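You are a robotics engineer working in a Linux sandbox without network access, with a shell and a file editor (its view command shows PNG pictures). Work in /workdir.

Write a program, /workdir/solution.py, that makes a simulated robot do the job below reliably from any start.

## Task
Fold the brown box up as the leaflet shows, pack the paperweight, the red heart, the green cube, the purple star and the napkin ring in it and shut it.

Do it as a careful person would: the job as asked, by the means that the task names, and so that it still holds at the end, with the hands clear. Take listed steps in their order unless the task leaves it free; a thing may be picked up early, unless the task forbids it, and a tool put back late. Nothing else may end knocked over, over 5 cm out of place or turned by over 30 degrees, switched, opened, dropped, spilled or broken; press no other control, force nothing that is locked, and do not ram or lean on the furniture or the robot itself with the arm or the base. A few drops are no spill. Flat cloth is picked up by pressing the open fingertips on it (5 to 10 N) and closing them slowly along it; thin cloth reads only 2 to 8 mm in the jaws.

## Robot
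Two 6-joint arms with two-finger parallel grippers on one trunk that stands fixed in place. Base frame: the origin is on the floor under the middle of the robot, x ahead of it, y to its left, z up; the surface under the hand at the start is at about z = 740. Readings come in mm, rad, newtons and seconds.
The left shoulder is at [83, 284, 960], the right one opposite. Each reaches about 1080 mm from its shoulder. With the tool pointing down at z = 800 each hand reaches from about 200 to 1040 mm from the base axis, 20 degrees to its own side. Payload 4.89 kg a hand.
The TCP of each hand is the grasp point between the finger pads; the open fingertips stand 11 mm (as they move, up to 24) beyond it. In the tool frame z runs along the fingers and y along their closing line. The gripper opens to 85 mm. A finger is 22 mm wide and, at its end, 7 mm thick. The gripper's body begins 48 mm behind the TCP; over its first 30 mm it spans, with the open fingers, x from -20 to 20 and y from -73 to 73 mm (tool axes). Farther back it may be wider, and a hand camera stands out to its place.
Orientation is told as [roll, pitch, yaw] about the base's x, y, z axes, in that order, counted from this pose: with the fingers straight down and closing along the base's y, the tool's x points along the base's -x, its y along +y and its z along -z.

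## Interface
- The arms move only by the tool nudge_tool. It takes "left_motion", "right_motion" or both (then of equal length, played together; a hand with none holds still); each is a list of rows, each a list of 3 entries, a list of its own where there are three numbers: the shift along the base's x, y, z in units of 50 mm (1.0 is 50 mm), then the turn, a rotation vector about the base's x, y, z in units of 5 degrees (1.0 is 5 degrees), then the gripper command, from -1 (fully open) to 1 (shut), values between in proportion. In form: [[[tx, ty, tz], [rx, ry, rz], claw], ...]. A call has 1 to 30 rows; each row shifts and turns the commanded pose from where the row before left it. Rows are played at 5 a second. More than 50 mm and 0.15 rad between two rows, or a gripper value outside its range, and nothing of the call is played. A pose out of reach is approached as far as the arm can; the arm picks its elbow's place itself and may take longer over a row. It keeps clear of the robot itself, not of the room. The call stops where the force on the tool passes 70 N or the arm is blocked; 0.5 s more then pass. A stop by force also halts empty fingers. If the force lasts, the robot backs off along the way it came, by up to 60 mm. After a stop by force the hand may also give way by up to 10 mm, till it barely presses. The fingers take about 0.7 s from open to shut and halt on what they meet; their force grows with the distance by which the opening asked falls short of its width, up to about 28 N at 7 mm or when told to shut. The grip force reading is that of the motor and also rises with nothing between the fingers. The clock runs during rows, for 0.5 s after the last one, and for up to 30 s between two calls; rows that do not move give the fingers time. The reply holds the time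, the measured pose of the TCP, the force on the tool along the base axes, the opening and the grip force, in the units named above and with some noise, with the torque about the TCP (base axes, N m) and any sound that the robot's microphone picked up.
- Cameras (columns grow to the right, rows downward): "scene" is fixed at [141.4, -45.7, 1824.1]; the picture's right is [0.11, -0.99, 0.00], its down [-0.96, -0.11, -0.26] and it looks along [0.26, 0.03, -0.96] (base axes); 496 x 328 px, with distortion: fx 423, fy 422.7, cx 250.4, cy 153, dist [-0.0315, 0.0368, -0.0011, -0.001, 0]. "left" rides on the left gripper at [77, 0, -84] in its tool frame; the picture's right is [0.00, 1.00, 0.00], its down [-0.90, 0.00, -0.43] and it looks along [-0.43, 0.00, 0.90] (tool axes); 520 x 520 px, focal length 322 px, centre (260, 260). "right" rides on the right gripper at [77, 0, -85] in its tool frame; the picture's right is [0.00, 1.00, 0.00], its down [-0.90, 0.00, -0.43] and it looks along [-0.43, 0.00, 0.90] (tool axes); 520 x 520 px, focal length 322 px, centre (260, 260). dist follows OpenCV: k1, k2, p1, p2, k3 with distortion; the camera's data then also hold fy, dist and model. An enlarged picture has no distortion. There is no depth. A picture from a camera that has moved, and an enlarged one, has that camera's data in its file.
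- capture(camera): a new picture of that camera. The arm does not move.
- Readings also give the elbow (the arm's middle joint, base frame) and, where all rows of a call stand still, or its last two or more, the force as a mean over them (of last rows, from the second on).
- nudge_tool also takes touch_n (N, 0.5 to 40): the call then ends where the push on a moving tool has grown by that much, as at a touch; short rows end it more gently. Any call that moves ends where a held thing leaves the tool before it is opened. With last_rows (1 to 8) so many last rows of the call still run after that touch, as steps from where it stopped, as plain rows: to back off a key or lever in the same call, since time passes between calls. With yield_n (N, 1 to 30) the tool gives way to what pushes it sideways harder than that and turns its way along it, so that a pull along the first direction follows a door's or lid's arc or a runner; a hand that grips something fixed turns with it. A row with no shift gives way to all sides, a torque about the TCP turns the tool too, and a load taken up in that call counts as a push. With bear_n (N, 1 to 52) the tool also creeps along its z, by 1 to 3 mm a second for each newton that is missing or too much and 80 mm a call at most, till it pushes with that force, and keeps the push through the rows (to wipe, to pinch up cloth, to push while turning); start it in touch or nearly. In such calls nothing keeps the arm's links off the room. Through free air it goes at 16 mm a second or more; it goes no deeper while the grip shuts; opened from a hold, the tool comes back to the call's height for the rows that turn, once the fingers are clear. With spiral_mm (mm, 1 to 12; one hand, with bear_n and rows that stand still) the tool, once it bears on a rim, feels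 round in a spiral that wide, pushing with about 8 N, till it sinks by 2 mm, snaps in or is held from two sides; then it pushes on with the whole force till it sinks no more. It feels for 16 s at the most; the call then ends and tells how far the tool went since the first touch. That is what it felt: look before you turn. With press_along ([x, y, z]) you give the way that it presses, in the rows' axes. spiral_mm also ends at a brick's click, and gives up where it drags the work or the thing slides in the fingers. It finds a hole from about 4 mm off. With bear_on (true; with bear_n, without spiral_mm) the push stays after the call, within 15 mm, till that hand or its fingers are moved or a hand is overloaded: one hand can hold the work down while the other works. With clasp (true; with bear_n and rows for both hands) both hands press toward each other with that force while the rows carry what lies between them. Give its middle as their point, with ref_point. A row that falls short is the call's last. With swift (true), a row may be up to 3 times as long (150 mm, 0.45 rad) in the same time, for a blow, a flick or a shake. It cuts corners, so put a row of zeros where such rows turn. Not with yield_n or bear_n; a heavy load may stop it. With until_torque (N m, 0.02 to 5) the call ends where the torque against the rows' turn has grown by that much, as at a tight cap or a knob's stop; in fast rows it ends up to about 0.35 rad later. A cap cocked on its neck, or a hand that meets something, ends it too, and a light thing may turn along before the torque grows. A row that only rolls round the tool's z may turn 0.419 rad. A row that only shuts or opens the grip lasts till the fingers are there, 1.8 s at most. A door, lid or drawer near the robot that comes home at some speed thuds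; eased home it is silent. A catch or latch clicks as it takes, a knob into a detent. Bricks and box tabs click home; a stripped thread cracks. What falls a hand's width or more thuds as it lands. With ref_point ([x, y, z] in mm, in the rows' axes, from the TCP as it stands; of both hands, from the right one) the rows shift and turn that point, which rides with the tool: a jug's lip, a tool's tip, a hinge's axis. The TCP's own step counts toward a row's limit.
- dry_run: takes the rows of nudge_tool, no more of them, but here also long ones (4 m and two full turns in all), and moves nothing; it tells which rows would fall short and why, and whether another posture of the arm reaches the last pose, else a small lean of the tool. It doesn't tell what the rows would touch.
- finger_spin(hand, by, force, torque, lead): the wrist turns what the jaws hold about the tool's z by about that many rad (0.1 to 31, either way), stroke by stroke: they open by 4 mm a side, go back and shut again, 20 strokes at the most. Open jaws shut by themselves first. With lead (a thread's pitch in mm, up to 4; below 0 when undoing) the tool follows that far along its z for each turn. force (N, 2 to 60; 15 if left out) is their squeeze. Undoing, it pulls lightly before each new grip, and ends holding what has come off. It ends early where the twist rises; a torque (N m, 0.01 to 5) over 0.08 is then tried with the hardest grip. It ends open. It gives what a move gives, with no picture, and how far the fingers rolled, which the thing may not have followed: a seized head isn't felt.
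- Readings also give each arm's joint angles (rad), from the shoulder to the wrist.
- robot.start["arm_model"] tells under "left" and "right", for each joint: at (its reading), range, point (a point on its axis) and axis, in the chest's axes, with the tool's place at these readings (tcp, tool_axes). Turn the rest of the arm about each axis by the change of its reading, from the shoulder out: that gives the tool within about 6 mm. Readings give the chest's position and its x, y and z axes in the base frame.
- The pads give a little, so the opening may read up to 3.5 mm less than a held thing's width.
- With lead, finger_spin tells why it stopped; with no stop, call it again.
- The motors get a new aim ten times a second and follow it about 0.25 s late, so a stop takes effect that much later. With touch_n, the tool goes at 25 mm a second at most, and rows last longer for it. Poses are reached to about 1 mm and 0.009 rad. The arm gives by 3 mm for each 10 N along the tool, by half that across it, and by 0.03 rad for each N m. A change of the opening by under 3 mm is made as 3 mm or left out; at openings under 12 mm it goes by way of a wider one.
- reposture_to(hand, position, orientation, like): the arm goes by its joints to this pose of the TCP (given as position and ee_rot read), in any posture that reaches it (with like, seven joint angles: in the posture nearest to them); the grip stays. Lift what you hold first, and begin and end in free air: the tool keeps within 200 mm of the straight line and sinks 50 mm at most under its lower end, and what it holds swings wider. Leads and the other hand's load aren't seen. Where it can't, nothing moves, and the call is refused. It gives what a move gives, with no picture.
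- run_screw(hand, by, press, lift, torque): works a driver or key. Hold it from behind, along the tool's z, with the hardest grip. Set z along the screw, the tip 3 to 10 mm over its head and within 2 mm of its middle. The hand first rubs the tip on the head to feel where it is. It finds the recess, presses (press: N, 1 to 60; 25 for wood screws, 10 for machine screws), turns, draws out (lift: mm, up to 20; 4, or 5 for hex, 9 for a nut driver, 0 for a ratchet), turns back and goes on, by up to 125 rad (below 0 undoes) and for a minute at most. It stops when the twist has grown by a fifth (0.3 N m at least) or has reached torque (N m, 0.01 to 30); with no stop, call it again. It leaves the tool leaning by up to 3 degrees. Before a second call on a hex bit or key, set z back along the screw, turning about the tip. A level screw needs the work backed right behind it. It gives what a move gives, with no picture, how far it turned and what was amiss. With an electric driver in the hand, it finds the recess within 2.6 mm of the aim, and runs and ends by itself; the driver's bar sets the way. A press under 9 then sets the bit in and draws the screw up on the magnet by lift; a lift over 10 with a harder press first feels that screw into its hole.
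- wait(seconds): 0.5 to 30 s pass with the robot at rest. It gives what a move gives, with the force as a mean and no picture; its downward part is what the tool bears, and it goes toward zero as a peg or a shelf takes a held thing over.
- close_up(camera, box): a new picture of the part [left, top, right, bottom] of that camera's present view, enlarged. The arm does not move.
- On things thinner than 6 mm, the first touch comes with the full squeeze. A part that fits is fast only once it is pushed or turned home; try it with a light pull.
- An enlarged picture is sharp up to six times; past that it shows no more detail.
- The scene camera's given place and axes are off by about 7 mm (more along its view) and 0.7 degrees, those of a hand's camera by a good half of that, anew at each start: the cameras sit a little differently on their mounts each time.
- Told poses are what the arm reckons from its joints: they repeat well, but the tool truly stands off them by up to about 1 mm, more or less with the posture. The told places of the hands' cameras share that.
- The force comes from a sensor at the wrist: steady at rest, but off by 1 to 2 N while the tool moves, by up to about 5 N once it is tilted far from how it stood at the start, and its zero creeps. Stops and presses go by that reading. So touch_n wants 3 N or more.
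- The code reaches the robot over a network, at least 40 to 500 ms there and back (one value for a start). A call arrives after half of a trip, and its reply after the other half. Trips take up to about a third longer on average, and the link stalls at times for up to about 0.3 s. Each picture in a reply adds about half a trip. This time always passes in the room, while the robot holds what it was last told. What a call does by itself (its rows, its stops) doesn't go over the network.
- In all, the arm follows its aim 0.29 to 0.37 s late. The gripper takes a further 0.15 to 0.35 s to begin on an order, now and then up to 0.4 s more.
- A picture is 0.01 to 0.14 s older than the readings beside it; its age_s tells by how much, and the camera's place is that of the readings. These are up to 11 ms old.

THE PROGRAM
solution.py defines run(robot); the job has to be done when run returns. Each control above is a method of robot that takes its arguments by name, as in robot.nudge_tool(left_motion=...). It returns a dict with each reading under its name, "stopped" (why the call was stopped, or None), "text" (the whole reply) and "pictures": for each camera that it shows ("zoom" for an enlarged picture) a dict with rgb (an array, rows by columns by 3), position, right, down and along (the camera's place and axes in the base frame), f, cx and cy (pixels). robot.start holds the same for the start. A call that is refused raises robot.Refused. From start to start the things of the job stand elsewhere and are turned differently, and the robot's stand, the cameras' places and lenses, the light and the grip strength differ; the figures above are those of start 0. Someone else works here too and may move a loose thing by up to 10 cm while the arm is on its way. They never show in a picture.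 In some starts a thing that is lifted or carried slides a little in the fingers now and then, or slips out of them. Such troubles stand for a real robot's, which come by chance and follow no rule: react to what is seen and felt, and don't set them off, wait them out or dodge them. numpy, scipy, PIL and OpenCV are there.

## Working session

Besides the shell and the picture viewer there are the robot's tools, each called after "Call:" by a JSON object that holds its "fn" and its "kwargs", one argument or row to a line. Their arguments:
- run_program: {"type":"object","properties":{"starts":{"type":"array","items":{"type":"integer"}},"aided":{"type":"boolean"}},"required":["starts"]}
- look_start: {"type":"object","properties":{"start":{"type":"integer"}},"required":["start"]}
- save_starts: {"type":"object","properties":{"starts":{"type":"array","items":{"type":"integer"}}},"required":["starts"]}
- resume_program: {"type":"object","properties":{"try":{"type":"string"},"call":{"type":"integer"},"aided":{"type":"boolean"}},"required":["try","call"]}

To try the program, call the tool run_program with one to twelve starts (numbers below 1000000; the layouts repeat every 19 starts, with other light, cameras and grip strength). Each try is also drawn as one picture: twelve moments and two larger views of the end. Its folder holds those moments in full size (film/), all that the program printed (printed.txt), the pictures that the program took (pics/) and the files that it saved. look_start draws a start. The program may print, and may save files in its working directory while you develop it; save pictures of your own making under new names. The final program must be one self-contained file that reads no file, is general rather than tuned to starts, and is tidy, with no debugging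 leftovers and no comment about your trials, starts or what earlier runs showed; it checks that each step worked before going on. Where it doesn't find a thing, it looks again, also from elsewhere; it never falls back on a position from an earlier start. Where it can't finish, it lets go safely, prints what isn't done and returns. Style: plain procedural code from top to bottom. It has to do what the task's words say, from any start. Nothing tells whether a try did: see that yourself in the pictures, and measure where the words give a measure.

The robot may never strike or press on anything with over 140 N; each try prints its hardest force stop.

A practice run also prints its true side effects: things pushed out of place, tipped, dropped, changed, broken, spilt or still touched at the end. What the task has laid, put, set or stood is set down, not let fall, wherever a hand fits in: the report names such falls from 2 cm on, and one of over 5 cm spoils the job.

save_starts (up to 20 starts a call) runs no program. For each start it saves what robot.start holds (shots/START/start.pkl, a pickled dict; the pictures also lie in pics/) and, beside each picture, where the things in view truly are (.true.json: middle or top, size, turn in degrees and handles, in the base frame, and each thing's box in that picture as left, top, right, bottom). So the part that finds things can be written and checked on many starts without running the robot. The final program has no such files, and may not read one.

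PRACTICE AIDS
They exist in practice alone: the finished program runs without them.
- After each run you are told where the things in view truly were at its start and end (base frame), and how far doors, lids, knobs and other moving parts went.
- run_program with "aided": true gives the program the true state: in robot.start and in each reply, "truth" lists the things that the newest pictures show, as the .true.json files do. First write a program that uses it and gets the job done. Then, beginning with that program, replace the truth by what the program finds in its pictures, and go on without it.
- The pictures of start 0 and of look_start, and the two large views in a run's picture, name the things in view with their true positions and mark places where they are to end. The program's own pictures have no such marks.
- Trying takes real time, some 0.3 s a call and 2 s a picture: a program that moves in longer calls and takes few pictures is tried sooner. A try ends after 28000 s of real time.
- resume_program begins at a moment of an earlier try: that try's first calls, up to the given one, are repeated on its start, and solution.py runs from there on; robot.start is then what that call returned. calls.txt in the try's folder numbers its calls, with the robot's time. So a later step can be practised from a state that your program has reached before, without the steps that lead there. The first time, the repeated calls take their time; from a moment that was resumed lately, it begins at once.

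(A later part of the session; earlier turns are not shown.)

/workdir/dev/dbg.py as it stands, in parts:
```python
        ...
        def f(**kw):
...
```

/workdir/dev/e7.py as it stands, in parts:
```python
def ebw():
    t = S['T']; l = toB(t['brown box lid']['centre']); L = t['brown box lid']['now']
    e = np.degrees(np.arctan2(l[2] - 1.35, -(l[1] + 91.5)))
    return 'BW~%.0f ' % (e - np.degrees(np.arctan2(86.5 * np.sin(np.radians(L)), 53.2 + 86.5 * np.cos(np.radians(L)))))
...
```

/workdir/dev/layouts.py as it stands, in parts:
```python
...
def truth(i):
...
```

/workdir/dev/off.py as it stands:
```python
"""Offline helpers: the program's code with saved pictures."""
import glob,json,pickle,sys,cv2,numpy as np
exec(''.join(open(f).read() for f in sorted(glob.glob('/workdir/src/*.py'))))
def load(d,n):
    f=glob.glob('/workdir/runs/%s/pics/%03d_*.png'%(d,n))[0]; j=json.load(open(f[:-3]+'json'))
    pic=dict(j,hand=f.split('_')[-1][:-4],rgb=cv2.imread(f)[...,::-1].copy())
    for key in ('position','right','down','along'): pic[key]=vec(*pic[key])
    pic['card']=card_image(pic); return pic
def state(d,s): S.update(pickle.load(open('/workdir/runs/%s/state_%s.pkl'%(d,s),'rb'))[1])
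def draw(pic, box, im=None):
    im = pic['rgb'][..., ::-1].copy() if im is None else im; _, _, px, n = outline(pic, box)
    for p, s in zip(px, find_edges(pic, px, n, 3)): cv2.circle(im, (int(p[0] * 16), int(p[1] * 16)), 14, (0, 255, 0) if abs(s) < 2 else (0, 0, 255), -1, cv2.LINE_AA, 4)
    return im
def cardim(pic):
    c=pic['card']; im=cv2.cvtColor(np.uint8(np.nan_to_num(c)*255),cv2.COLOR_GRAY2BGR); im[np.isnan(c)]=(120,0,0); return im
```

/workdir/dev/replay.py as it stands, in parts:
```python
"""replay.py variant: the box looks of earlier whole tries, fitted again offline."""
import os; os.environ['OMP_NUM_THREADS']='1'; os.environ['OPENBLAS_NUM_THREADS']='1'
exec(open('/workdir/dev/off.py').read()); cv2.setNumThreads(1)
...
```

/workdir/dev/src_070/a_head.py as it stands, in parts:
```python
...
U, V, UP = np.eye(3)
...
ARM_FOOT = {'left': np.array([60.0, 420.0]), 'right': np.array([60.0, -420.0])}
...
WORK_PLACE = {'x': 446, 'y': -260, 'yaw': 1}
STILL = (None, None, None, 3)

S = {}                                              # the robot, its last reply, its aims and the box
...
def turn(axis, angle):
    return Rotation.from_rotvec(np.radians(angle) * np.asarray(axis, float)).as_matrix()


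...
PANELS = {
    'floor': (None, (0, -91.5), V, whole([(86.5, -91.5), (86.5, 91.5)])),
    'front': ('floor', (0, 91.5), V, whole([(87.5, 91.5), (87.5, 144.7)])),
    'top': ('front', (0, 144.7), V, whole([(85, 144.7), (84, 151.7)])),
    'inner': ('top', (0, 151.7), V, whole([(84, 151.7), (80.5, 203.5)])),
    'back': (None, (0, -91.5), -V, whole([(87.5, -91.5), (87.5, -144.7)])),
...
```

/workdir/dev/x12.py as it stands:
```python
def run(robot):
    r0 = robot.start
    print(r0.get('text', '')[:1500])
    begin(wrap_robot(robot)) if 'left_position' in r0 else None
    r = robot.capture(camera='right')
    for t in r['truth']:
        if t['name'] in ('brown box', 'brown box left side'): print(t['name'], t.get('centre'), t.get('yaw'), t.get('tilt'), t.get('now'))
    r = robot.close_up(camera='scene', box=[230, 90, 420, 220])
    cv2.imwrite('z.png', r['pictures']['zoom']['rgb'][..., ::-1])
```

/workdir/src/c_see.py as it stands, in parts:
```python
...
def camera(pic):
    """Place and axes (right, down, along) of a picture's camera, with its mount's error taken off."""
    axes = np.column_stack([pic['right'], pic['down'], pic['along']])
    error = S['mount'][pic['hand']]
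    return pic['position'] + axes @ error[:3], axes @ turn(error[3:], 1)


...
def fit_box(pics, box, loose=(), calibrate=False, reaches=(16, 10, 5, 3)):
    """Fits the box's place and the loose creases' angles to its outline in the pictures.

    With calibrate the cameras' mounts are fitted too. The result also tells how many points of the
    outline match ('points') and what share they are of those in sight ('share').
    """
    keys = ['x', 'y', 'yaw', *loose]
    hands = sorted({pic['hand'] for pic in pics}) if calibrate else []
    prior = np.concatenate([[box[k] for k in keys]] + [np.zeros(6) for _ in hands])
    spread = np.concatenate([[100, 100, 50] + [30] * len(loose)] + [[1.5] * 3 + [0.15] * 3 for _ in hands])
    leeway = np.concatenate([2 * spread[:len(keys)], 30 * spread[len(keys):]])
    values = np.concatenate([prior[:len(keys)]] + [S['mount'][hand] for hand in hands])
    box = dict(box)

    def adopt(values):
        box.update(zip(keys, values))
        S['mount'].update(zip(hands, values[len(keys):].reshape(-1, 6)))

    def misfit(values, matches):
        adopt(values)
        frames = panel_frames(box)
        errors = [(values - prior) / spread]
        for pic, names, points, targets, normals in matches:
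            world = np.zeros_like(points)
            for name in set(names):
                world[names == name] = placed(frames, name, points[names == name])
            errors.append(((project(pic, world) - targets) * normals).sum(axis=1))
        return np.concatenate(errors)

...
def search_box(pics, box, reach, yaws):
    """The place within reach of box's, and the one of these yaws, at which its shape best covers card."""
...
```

```bash
cd /workdir && cat > /tmp/v3.py <<'E'
exec(open('/workdir/dev/off.py').read()); cv2.setNumThreads(1)
for d in sorted(x.split('/')[-1] for x in glob.glob('/workdir/runs/*')):
    if d[:3] not in '056,060,061,062,063,069,070,080'.split(','): continue
    fs=[f for f in sorted(glob.glob('/workdir/runs/%s/pics/*.png'%d)) if ('left' in f[-10:] or 'right' in f[-10:]) and '/000_' not in f]
    ns=[int(f.split('/')[-1][:3]) for f in fs]
    S.update(tones={},mount={h:np.zeros(6) for h in ARM_FOOT},box=dict.fromkeys([*PANELS,'x','y','yaw'],0.0))
    pics=[load(d,n) for n in ns[:9]]
    b=fit_box(pics[:2],search_box(pics[:2],dict(S['box'],x=480,y=-100),400,range(-60,61,3)),calibrate=True)
    b=fit_box(pics[:8],b,calibrate=True); m=dict(S['mount'])
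    dev=[np.hypot(c['x']-b['x'],c['y']-b['y']) for c in (fit_box([p],b) for p in pics)]
    if max(dev)>1.6:
        print(d,np.round(dev,1),'joint %.1f %.1f %.2f'%(b['x'],b['y'],b['yaw']))
        for hand,ps in (('left',pics[2:5]),('right',pics[5:8])):
            c=fit_box(ps,b,calibrate=True); c=fit_box(ps,c,calibrate=True)
            print('   ',hand,'%.1f %.1f %.2f'%(c['x'],c['y'],c['yaw']),'%.2f'%c['share'],m[hand].round(1),S['mount'][hand].round(1))
E
python3 /tmp/v3.py
```

```text
056_start29 [2.  0.3 0.5 0.1 0.4 0.6 0.4 0.6 0.4] joint 499.2 -238.9 -24.80
    left 499.5 -239.2 -24.73 0.99 [ 4.9 -0.1  3.1 -0.4 -0.   0. ] [ 4.   1.1  3.4 -0.2  0.1  0. ]
    right 498.9 -238.6 -24.70 0.96 [ 2.   1.3  0.6 -0.1  0.3  0.1] [ 1.5  1.4  0.6 -0.1  0.5  0. ]
056_start35 [2.5 0.4 0.9 0.2 0.6 1.5 0.2 1.2 0.2] joint 423.1 -279.0 15.20
    left 423.9 -279.0 15.32 0.96 [-0.5  0.9  0.9 -0.2  0.1  0.2] [ 0.2  2.2  1.2 -0.1  0.1  0. ]
    right 422.3 -279.4 15.28 1.00 [ 2.6  4.5  9.2 -0.4  0.5  0.1] [ 2.8  4.5  8.8 -0.2  0.5  0. ]
056_start37 [0.9 0.5 0.7 1.7 1.5 0.  0.4 0.8 0.4] joint 499.5 -143.7 -33.98
    left 498.5 -144.9 -34.31 0.93 [-0.4  3.4 -1.8 -0.3  0.6 -0.3] [-0.1  3.  -1.9 -0.4  0.5  0. ]
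    right 500.3 -143.6 -34.37 0.92 [-3.1 -2.4  3.7 -0.1  0.  -0.4] [-3.6 -1.5  3.7  0.   0.   0. ]
060_start39 [1.7 0.  0.6 0.4 0.7 1.4 1.  1.  1. ] joint 502.5 -209.2 -19.30
    left 503.1 -208.9 -18.70 0.97 [-2.5  2.7 -5.2 -0.2 -0.4  0.5] [-3.2  3.9 -5.  -0.  -0.1 -0. ]
    right 501.0 -210.3 -18.56 0.98 [-5.7 -3.4  5.7 -0.4  0.5  0.7] [-4.5 -3.4  5.7 -0.4  0.6  0. ]
060_start42 [2.2 0.4 0.7 0.2 1.3 0.6 0.5 0.8 0.3] joint 436.0 -138.2 -7.13
    left 436.7 -138.9 -6.50 0.96 [ 1.1 -0.8  5.  -0.1  0.2  0.5] [0.5 1.3 5.6 0.2 0.5 0. ]
    right 435.0 -137.8 -6.63 0.98 [ 0.9 -1.6 -1.2 -0.3  0.   0.5] [ 0.7 -1.4 -1.3 -0.3  0.2  0. ]
061_start44 [0.9 0.2 0.6 0.1 2.5 0.3 0.2 0.4 0.4] joint 457.3 -176.0 -19.24
    left 455.4 -176.7 -19.32 0.96 [ 0.6  4.2 -9.6  0.4 -0.1 -0.1] [ -1.6   1.2 -10.   -0.    0.    0. ]
    right 458.4 -176.0 -20.06 0.97 [ 1.1 -0.8  0.3  0.5  0.5 -0.7] [ 1.5 -0.9  0.3  0.4  0.2  0. ]
061_start47 [1.1 0.2 0.6 0.9 0.8 1.  1.5 1.4 1.6] joint 402.7 -183.1 6.88
    left 402.7 -182.2 6.76 0.93 [ 0.5 -0.9  9.   0.4 -0.3 -0.1] [ 1.6 -0.5  9.1  0.5 -0.4 -0. ]
    right 402.9 -184.6 6.78 0.97 [-2.5  1.2  0.8  0.2  0.4 -0. ] [-0.5  0.7  0.9  0.2  0.1  0. ]
062_start52 [10.1  0.6  0.6  0.5  0.6  2.2  0.5  1.   0.7] joint 477.0 -244.1 24.64
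    left 477.4 -244.0 26.17 0.99 [ 2.2  3.4  3.3 -0.1 -0.6  1.4] [ 0.3  4.   3.5 -0.1  0.2  0. ]
    right 474.9 -245.6 26.35 0.99 [ 0.6 -4.5 -5.3 -0.9  0.   1.6] [-0.1 -3.  -5.7 -0.6  0.5  0. ]
062_start54 [2.3 0.5 1.2 0.5 0.7 0.9 1.  0.6 0.1] joint 420.9 -280.8 15.62
    left 420.7 -281.7 15.52 0.96 [-3.4 -2.  -2.1 -0.1 -0.1 -0.1] [-2.5 -2.3 -2.2 -0.1 -0.3 -0. ]
    right 421.6 -279.8 15.08 1.00 [ 0.5  0.  -6.2  0.2 -0.1 -0.6] [ 0.2  0.1 -5.7  0.2 -0.2 -0. ]
063_start1010 [1.8 0.4 0.9 0.9 1.  0.5 0.6 1.1 0.2] joint 435.7 -164.4 7.96
    left 435.9 -165.5 8.03 1.00 [ 1.3  4.3 -2.6 -0.1  0.7  0. ] [ 0.9  3.9 -2.7 -0.1  0.8 -0. ]
    right 435.3 -163.7 8.31 1.00 [ 1.1 -4.7 -4.4 -0.4  0.   0.3] [-0.1 -4.2 -4.3 -0.3  0.3  0. ]
063_start1111 [0.9 0.5 0.5 0.6 0.8 1.8 4.2 4.5 2.2] joint 403.6 -184.7 6.66
    left 403.7 -185.4 6.57 0.92 [ 1.8  1.2 -8.1  0.3  0.  -0.1] [ 1.5  1.5 -8.1  0.3  0.  -0. ]
    right 403.5 -181.2 6.27 0.96 [ 4.1 -2.7 -4.8 -0.6 -0.4 -0.5] [ 0.8 -1.5 -4.9 -0.3  0.  -0. ]
063_start303 [1.9 0.5 1.  0.1 0.1 0.2 0.  0.4 0.1] joint 501.1 -143.7 -34.46
    left 501.3 -143.8 -34.12 0.93 [-2.1  0.2 -4.7 -0.2  0.3  0.3] [-3.   0.8 -4.5 -0.1  0.5  0. ]
    right 500.5 -143.4 -34.06 0.92 [ 1.5 -2.9 -3.7 -0.5  0.   0.4] [ 1.7 -3.  -3.7 -0.5  0.1  0. ]
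063_start808 [1.7 0.3 0.4 1.1 1.  0.1 1.  0.5 0.5] joint 498.8 -239.7 -24.59
    left 498.4 -240.6 -24.52 0.97 [-2.3 -0.3 -3.5  0.4  0.1  0.1] [-2.6 -0.3 -3.6  0.4  0.1  0. ]
    right 499.4 -239.4 -24.99 0.97 [ 3.7 -0.8  2.5  0.   0.3 -0.4] [ 3.3 -0.8  2.6  0.   0.2  0. ]
063_start909 [4.9 0.4 0.8 0.2 0.4 0.8 0.1 1.3 0.6] joint 420.9 -280.0 16.08
    left 420.3 -280.0 15.33 0.97 [ 0.  -0.4 12.   0.2  0.1 -0.7] [ 0.7 -0.9 11.9  0.2 -0.3 -0. ]
    right 422.6 -279.7 15.09 1.00 [-1.2  0.2 -2.8 -0.2  0.2 -1. ] [-1.2 -0.1 -2.4 -0.3 -0.1 -0. ]
069_start47 [1.2 0.2 0.6 0.9 0.7 1.  1.7 1.3 1.5] joint 402.8 -183.0 6.91
    left 402.7 -182.1 6.77 0.92 [ 0.3 -1.1  9.   0.4 -0.3 -0.1] [ 1.2 -0.6  9.1  0.5 -0.4 -0. ]
    right 403.0 -184.6 6.78 0.96 [-2.4  1.4  0.7  0.2  0.4 -0. ] [-0.4  0.8  0.8  0.1  0.1  0. ]
070_start1902 [8.6 0.6 0.4 0.1 0.5 0.8 0.1 1.2 1.1] joint 414.5 -247.8 9.67
    left 414.8 -248.0 10.23 0.97 [-2.1 -5.1  2.2  0.4 -0.4  0.5] [-2.8 -4.6  2.3  0.4 -0.2 -0. ]
    right 413.1 -247.8 10.42 0.99 [ 0.9 -1.7 -1.8  0.  -0.5  0.6] [ 0.6 -0.8 -2.1  0.2 -0.2 -0. ]
070_start1904 [0.5 0.2 0.8 0.6 1.  0.8 0.5 1.7 0.6] joint 434.7 -136.1 -6.63
    left 434.7 -135.2 -6.69 0.97 [-0.4  0.7 -0.  -0.6  0.3 -0. ] [-1.   0.8  0.1 -0.6  0.3  0. ]
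    right 435.2 -137.3 -7.00 0.98 [ 2.1  0.5  7.5 -0.5  0.3 -0.3] [ 3.3  0.7  7.7 -0.5 -0.  -0. ]
070_start1905 [2.  0.2 0.3 0.8 0.7 0.3 0.8 0.8 0. ] joint 495.4 -262.5 -25.24
    left 495.4 -263.3 -25.55 0.98 [ 3.2 -4.3 -2.8 -0.1 -0.4 -0.4] [ 3.1 -3.4 -2.6  0.  -0.4 -0. ]
    right 496.0 -262.2 -25.85 0.95 [-2.2 -0.6 -0.8 -0.1  0.1 -0.6] [-2.  -0.6 -0.8 -0.1 -0.  -0. ]
070_start1910 [1.9 0.3 0.3 0.1 0.1 0.2 0.6 0.5 0.2] joint 499.6 -240.2 -24.77
    left 499.7 -240.5 -24.17 0.97 [ 4.7  0.1 -2.8  0.3 -0.2  0.5] [ 4.2  0.5 -2.7  0.4  0.   0. ]
    right 499.0 -239.8 -24.28 0.97 [ 4.4 -1.8  4.6 -0.4 -0.   0.5] [ 3.7 -2.2  4.6 -0.4  0.2  0. ]
080_start1918 [2.3 0.4 0.8 0.2 0.5 0.3 0.3 0.3 0.3] joint 501.4 -141.6 -34.67
    left 501.9 -141.6 -33.83 0.93 [ 0.8  1.9 -1.8 -0.3 -0.7  0.7] [-1.   3.1 -1.6 -0.1 -0.2 -0. ]
    right 500.8 -141.5 -34.40 0.92 [-3.9 -0.2  2.7 -0.1  0.1  0.3] [-3.1  0.2  2.7 -0.   0.1  0. ]
```

```bash
cd /workdir && cat dev/layouts.py | head -30; cat > /tmp/v4.py <<'E'
exec(open('/workdir/dev/off.py').read()); cv2.setNumThreads(1)
ims=[]
for d in ('062_start52','070_start1902','063_start909'):
    fs=[f for f in sorted(glob.glob('/workdir/runs/%s/pics/*.png'%d)) if ('left' in f[-10:] or 'right' in f[-10:]) and '/000_' not in f]
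    ns=[int(f.split('/')[-1][:3]) for f in fs]
    S.update(tones={},mount={h:np.zeros(6) for h in ARM_FOOT},box=dict.fromkeys([*PANELS,'x','y','yaw'],0.0))
    pics=[load(d,n) for n in ns[:9]]
    def show(t,b): print(d,t,'%.1f %.1f %.2f'%(b['x'],b['y'],b['yaw']),S['mount']['left'].round(1),S['mount']['right'].round(1),b.get('points'))
    r=search_box(pics[:2],dict(S['box'],x=480,y=-100),400,range(-60,61,3)); show('rough',r)
    b=b2=fit_box(pics[:2],r,calibrate=True); show('two',b)
    for it in range(3):
        b=fit_box(pics[:8],b,calibrate=True); show('joint',b)
        if it==0: ims.append(np.vstack([draw(pics[0],b),draw(pics[0],b,cardim(pics[0]))]))
    S['mount']={h:np.zeros(6) for h in ARM_FOOT}
    b=fit_box(pics[:2],r); show('two, no calib',b)
    b=fit_box(pics[:8],b,calibrate=True); show('joint',b)
cv2.imwrite('view/s.png',np.hstack(ims))
E
python3 /tmp/v4.py
```

```text
import json,pickle,sys,numpy as np
sys.path.insert(0,'/workdir/dev')
from lib import rz,V
def truth(i):
    T={}
    for c in ['scene','left','right']:
        for t in json.load(open(f'/workdir/shots/{i}/pics/000_{c}.true.json'))['things']: T[t['name']]=t
    if 'small carrying board' not in T:
        p=T['paperweight']; c=V(*p['centre'])+rz(p['yaw'])@V(-39,88,0)
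        T['small carrying board']=dict(centre=list(c),yaw=p['yaw'],size=[150,250,8])
    if 'box leaflet' not in T: T['box leaflet']=dict(centre=[860,-80,873],yaw=-90,size=[420,193,265])
    return T
HALF=[(64,206.5),(80.5,203.5),(84,151.7),(87.5,144.7),(89,147),(128,147),(138,127),(139.5,88.5),(139.5,-88.5),(138,-127),(128,-147),(89,-147),(82,-150),(105,-168),(126.5,-201),(126.5,-293),(82,-310),(82,-317.7),(77,-317.7),(66,-361.5)]
OUT=np.array(HALF+[(-u,v) for u,v in HALF[::-1]])
def rect(t):
    a,b=t['size'][:2]; return np.array([V(*t['centre'])+rz(t['yaw'])@V(x*a/2,y*b/2,0) for x,y in [(1,1),(1,-1),(-1,-1),(-1,1)]])
if __name__=='__main__':
    import cv2
    ims=[]
    for i in range(19):
        T=truth(i); b=T['brown box']; B=rz(b['yaw']-180); o=V(*b['centre'])
        if i==1: print((V(*T['small carrying board']['centre'])-T['paperweight']['centre'])@rz(T['paperweight']['yaw']))
        im=np.full((330,380,3),255,np.uint8)
        px=lambda P:np.stack([170-P[...,1]*0.33,215-P[...,0]*0.33],-1).round().astype(np.int32)
        tb=lambda P:(np.asarray(P)-o)@B
        cv2.fillPoly(im,[px(OUT)],(120,170,210))
        res=[]
        for n in ['small carrying board','box leaflet']:
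            q=tb(rect(T[n])); cv2.polylines(im,[px(q)],True,(0,0,0))
            for pt in ([(0,204),(-140,0),(140,0),(100,150),(-100,150)] if n[0]=='s' else [(140,-40),(140,60),(100,150),(100,-150),(0,-362)]):
062_start52 rough 472.0 -248.0 27.00 [0. 0. 0. 0. 0. 0.] [0. 0. 0. 0. 0. 0.] None
062_start52 two 473.8 -245.6 26.08 [ 0.8  0.  -0.1  0.   0.1 -0. ] [-0.8  0.1 -7.  -0.2  0.4  0.2] 193
062_start52 joint 477.0 -244.1 24.64 [ 2.2  3.4  3.3 -0.1 -0.6  1.4] [ 0.6 -4.5 -5.3 -0.9  0.   1.6] 1195
062_start52 joint 477.0 -244.1 24.64 [ 2.2  3.4  3.3 -0.1 -0.6  1.4] [ 0.6 -4.5 -5.3 -0.9  0.   1.6] 1195
062_start52 joint 477.0 -244.1 24.64 [ 2.2  3.4  3.3 -0.1 -0.6  1.4] [ 0.6 -4.5 -5.3 -0.9  0.   1.6] 1195
062_start52 two, no calib 474.0 -247.4 26.08 [0. 0. 0. 0. 0. 0.] [0. 0. 0. 0. 0. 0.] 189
062_start52 joint 477.0 -244.1 24.64 [ 2.2  3.4  3.3 -0.1 -0.6  1.4] [ 0.6 -4.5 -5.3 -0.9  0.   1.6] 1195
070_start1902 rough 420.0 -244.0 9.00 [0. 0. 0. 0. 0. 0.] [0. 0. 0. 0. 0. 0.] None
070_start1902 two 416.3 -245.8 10.32 [ 0.2 -0.  -0.2  0.3  0.  -0.1] [-0.2  0.4 -2.3 -0.  -0.   0.1] 201
070_start1902 joint 414.5 -247.8 9.67 [-2.1 -5.1  2.2  0.4 -0.4  0.5] [ 0.9 -1.7 -1.8  0.  -0.5  0.6] 1195
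070_start1902 joint 414.5 -247.8 9.67 [-2.1 -5.1  2.2  0.4 -0.4  0.5] [ 0.9 -1.7 -1.8  0.  -0.5  0.6] 1195
070_start1902 joint 414.5 -247.8 9.67 [-2.1 -5.1  2.2  0.4 -0.4  0.5] [ 0.9 -1.7 -1.8  0.  -0.5  0.6] 1195
070_start1902 two, no calib 417.1 -245.3 10.41 [0. 0. 0. 0. 0. 0.] [0. 0. 0. 0. 0. 0.] 201
070_start1902 joint 414.5 -247.8 9.67 [-2.1 -5.1  2.2  0.4 -0.4  0.5] [ 0.9 -1.7 -1.8  0.  -0.5  0.6] 1195
063_start909 rough 420.0 -280.0 15.00 [0. 0. 0. 0. 0. 0.] [0. 0. 0. 0. 0. 0.] None
063_start909 two 420.4 -278.0 15.13 [ 1.7 -0.2  7.6  0.   0.   0.1] [-0.8  0.2 -4.2 -0.3  0.  -0. ] 194
063_start909 joint 420.9 -280.0 16.08 [ 0.  -0.4 12.   0.2  0.1 -0.7] [-1.2  0.2 -2.8 -0.2  0.2 -1. ] 1216
063_start909 joint 420.9 -280.0 16.08 [ 0.1 -0.4 12.   0.2  0.1 -0.7] [-1.2  0.2 -2.8 -0.2  0.2 -1. ] 1216
063_start909 joint 420.9 -280.0 16.08 [ 0.  -0.4 12.   0.2  0.1 -0.7] [-1.2  0.2 -2.8 -0.2  0.2 -1. ] 1216
063_start909 two, no calib 418.4 -275.9 15.27 [0. 0. 0. 0. 0. 0.] [0. 0. 0. 0. 0. 0.] 165
063_start909 joint 420.9 -280.0 16.08 [ 0.1 -0.4 12.   0.2  0.1 -0.7] [-1.2  0.2 -2.8 -0.2  0.2 -1. ] 1216
```

View /workdir/view/s.png

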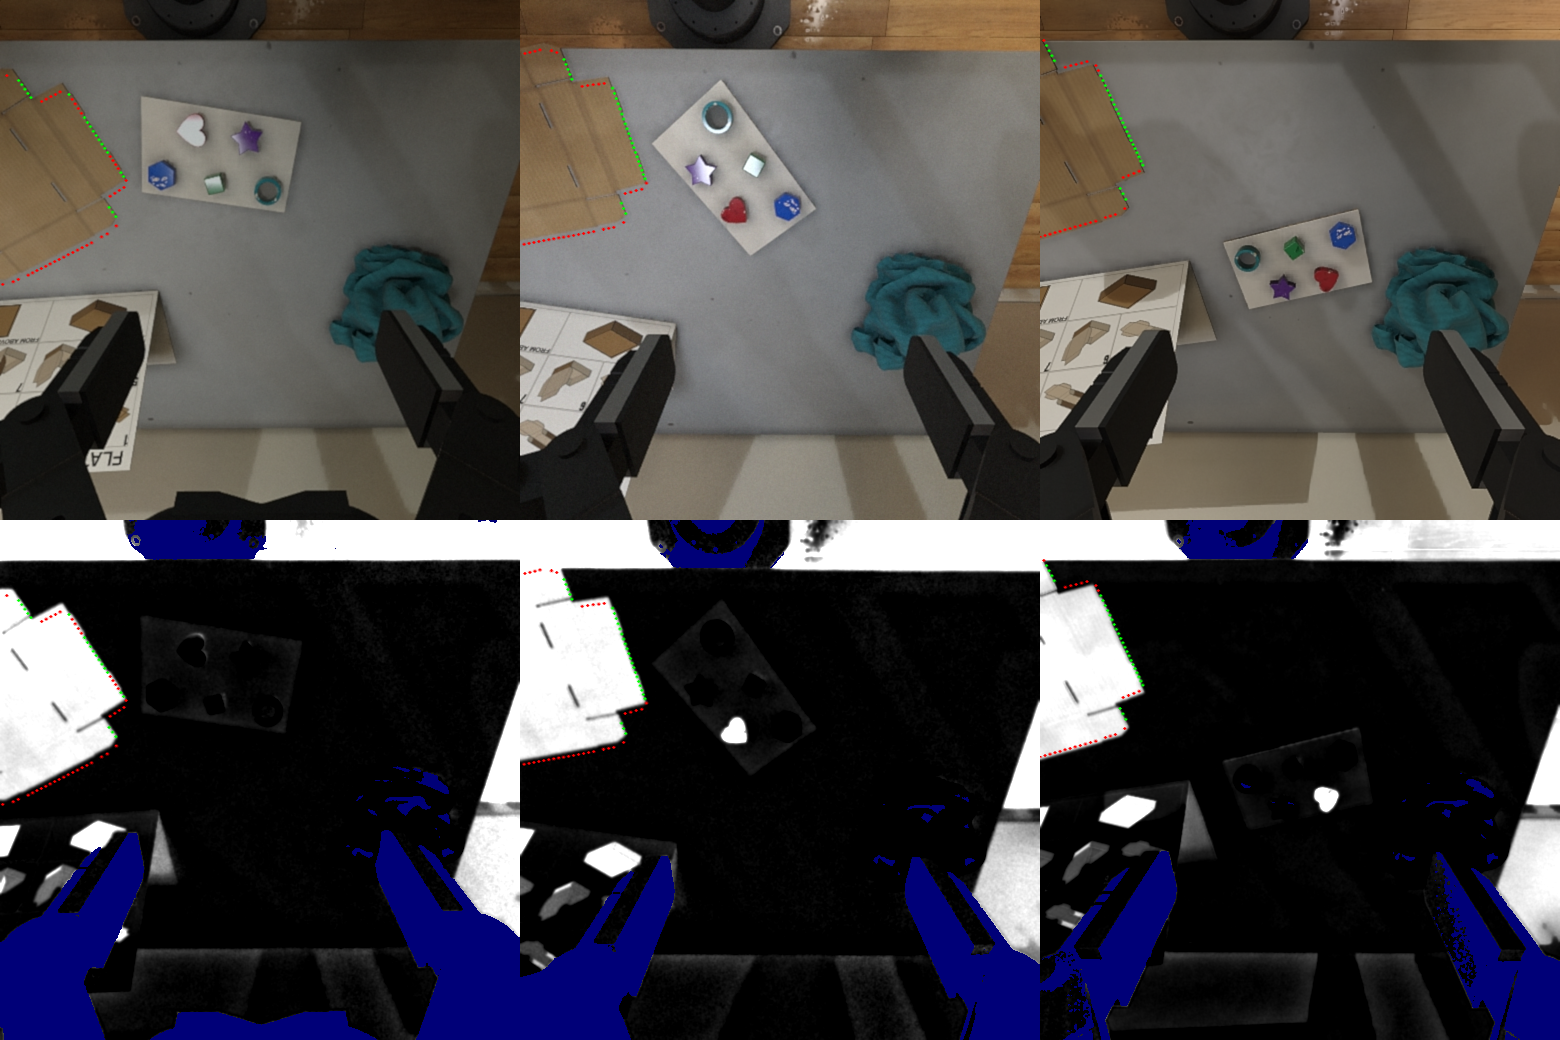

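```bash
cd /workdir && cat > /tmp/v5.py <<'E'
import os; os.environ['OMP_NUM_THREADS']='1'; os.environ['OPENBLAS_NUM_THREADS']='1'
import sys; sys.path.insert(0,'/workdir/dev')
from layouts import truth
src=open('/workdir/dev/off.py').read()
var=sys.argv[1]; N=6
code=''.join(open(f).read() for f in sorted(__import__('glob').glob('/workdir/src/*.py')))
if 'o' in var:
    N=8
    code=code.replace("return pic['position'] + axes @ error[:3], axes @ turn(error[3:], 1)","return pic['position'] + axes @ error[:3] + (*error[6:], 0), axes @ turn(error[3:6], 1)")
    code=code.replace("np.zeros(6)","np.zeros(8)").replace("[1.5] * 3 + [0.15] * 3","[1.5] * 3 + [0.15] * 3 + [0.5] * 2").replace("reshape(-1, 6)","reshape(-1, 8)")
if 'p' in var:
    code=code.replace("errors = [(values - prior) / spread]","errors = [(values - prior) / spread / 4] * PN").replace("STILL = (","PN = 16*%s\nSTILL = ("%sys.argv[2])
src=src.replace("exec(''.join(open(f).read() for f in sorted(glob.glob('/workdir/src/*.py'))))","exec(code)")
exec(src); cv2.setNumThreads(1)
def tpose(i):
    T=truth(i); P=[];Q=[]
    for n,uv in (('brown box',(0,0)),('brown box lid',(0,-231.2)),('brown box lid flap',(0,-339.6)),('brown box inner wall',(0,179)),('brown box front wall',(0,118.1)),('brown box back wall',(0,-118.1)),('brown box left side',(113,0)),('brown box right side',(-113,0))):
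        if n in T: P.append(uv); Q.append(T[n]['centre'][:2])
    P=np.array(P,float);Q=np.array(Q,float)
    r=least_squares(lambda v:(P@turn(UP,v[2])[:2,:2].T+v[:2]-Q).ravel(),[*Q[0],T['brown box']['yaw']%360-180]).x
    return r
rows=[]
for d in sorted(x.split('/')[-1] for x in glob.glob('/workdir/runs/*')):
    if d[:3] not in '056,060,061,062,063,070,080'.split(','): continue
    fs=[f for f in sorted(glob.glob('/workdir/runs/%s/pics/*.png'%d)) if ('left' in f[-10:] or 'right' in f[-10:]) and '/000_' not in f]
    ns=[int(f.split('/')[-1][:3]) for f in fs]
    S.update(tones={},mount={h:np.zeros(N) for h in ARM_FOOT},box=dict.fromkeys([*PANELS,'x','y','yaw'],0.0))
    pics=[load(d,n) for n in ns[:9]]; t=tpose(int(d.split('start')[1])%19)
    b=fit_box(pics[:2],dict(S['box'],x=t[0]+2,y=t[1]-2,yaw=t[2]+1),calibrate=True)
    b=fit_box(pics[:8],b,calibrate=True)
    e=lambda c:[c['x']-t[0],c['y']-t[1],c['yaw']-t[2]]
    rows.append(e(b)+e(fit_box([pics[3]],b))+e(fit_box([pics[8]],b))+[min(fit_box([p],b,reaches=())['share'] for p in pics[2:8]),*S['mount']['left'][5:6],*S['mount']['right'][5:6]])
R=np.array(rows); np.set_printoptions(precision=2,suppress=True,linewidth=150)
print(sys.argv[1:],len(R)); print(' mean',R.mean(0)); print(' std ',R.std(0)); print(' min ',R.min(0)); print(' max ',R.max(0))
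E
(python3 /tmp/v5.py - > /tmp/a.log 2>&1; python3 /tmp/v5.py p 4 >> /tmp/a.log 2>&1) & (python3 /tmp/v5.py o > /tmp/b.log 2>&1; python3 /tmp/v5.py op 4 >> /tmp/b.log 2>&1); wait; cat /tmp/a.log /tmp/b.log
```

```text
['-'] 57
 mean [-0.09 -0.02  0.02 -0.12 -0.04  0.03 -0.01 -0.25 -0.03  0.91  0.02 -0.01]
 std  [0.68 0.79 0.31 0.74 1.08 0.29 0.74 0.86 0.31 0.08 0.34 0.45]
 min  [-1.43 -1.91 -1.18 -1.96 -2.41 -1.22 -1.61 -1.83 -1.16  0.62 -0.71 -0.96]
 max  [1.65 2.15 0.83 1.83 2.72 0.81 2.19 1.96 0.76 0.99 1.38 1.58]
['p', '4'] 57
 mean [-0.09  0.01  0.01 -0.11 -0.08  0.03 -0.   -0.3  -0.04  0.9   0.02 -0.01]
 std  [0.65 0.81 0.17 0.72 1.09 0.16 0.63 0.91 0.18 0.09 0.18 0.25]
 min  [-1.43 -1.79 -0.34 -1.84 -2.41 -0.32 -1.81 -2.6  -0.44  0.62 -0.56 -0.55]
 max  [1.59 2.11 0.39 1.76 2.65 0.32 1.19 1.76 0.32 0.99 0.43 0.67]
['o'] 57
 mean [-0.22 -0.16  0.05 -0.22 -0.16  0.05 -0.15 -0.36  0.01  0.92 -0.01 -0.05]
 std  [0.81 0.87 0.13 0.81 0.87 0.13 0.86 0.94 0.14 0.07 0.25 0.29]
 min  [-2.42 -2.79 -0.28 -2.39 -2.62 -0.32 -2.5  -3.17 -0.31  0.62 -0.52 -0.69]
 max  [1.31 1.42 0.28 1.27 1.6  0.28 1.54 1.32 0.27 0.98 0.47 0.69]
['op', '4'] 57
 mean [-0.13 -0.12  0.02 -0.14 -0.14  0.03 -0.03 -0.35 -0.03  0.91  0.02 -0.02]
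 std  [0.62 0.77 0.15 0.65 0.88 0.14 0.66 0.8  0.17 0.07 0.17 0.2 ]
 min  [-1.43 -1.86 -0.35 -1.59 -1.86 -0.37 -1.63 -1.87 -0.43  0.62 -0.35 -0.41]
 max  [1.13 2.   0.3  1.1  2.12 0.26 1.2  1.77 0.29 0.99 0.42 0.49]
```

```bash
cd /workdir && ls src dev && wc -l src/*.py
```

```text
dev:
build.py
close_ok.py
cmp.py
dbg.py
e1.py
e10.py
e2.py
e3.py
e4.py
e5.py
e6.py
e7.py
e8.py
e9.py
ends.py
final_060.py
final_061.py
final_070.py
grip.py
layouts.py
lib.py
off.py
ortho.py
pp.py
replay.py
res_new.pkl
res_old.pkl
res_tint.pkl
sheet.py
sig.py
sights.py
src_070
var_new.py
var_tint.py
vt.py
world.py
x1.py
x10.py
x11.py
x12.py
x13.py
x14.py
x15.py
x2.py
x3.py
x4.py
x5.py
x6.py
x7.py
x9.py

src:
a_head.py
b_move.py
c_see.py
d_look.py
e_fold.py
f_pack.py
g_shut.py
z_run.py
   91 src/a_head.py
  161 src/b_move.py
  190 src/c_see.py
   51 src/d_look.py
  334 src/e_fold.py
  224 src/f_pack.py
   91 src/g_shut.py
   58 src/z_run.py
 1200 total
```

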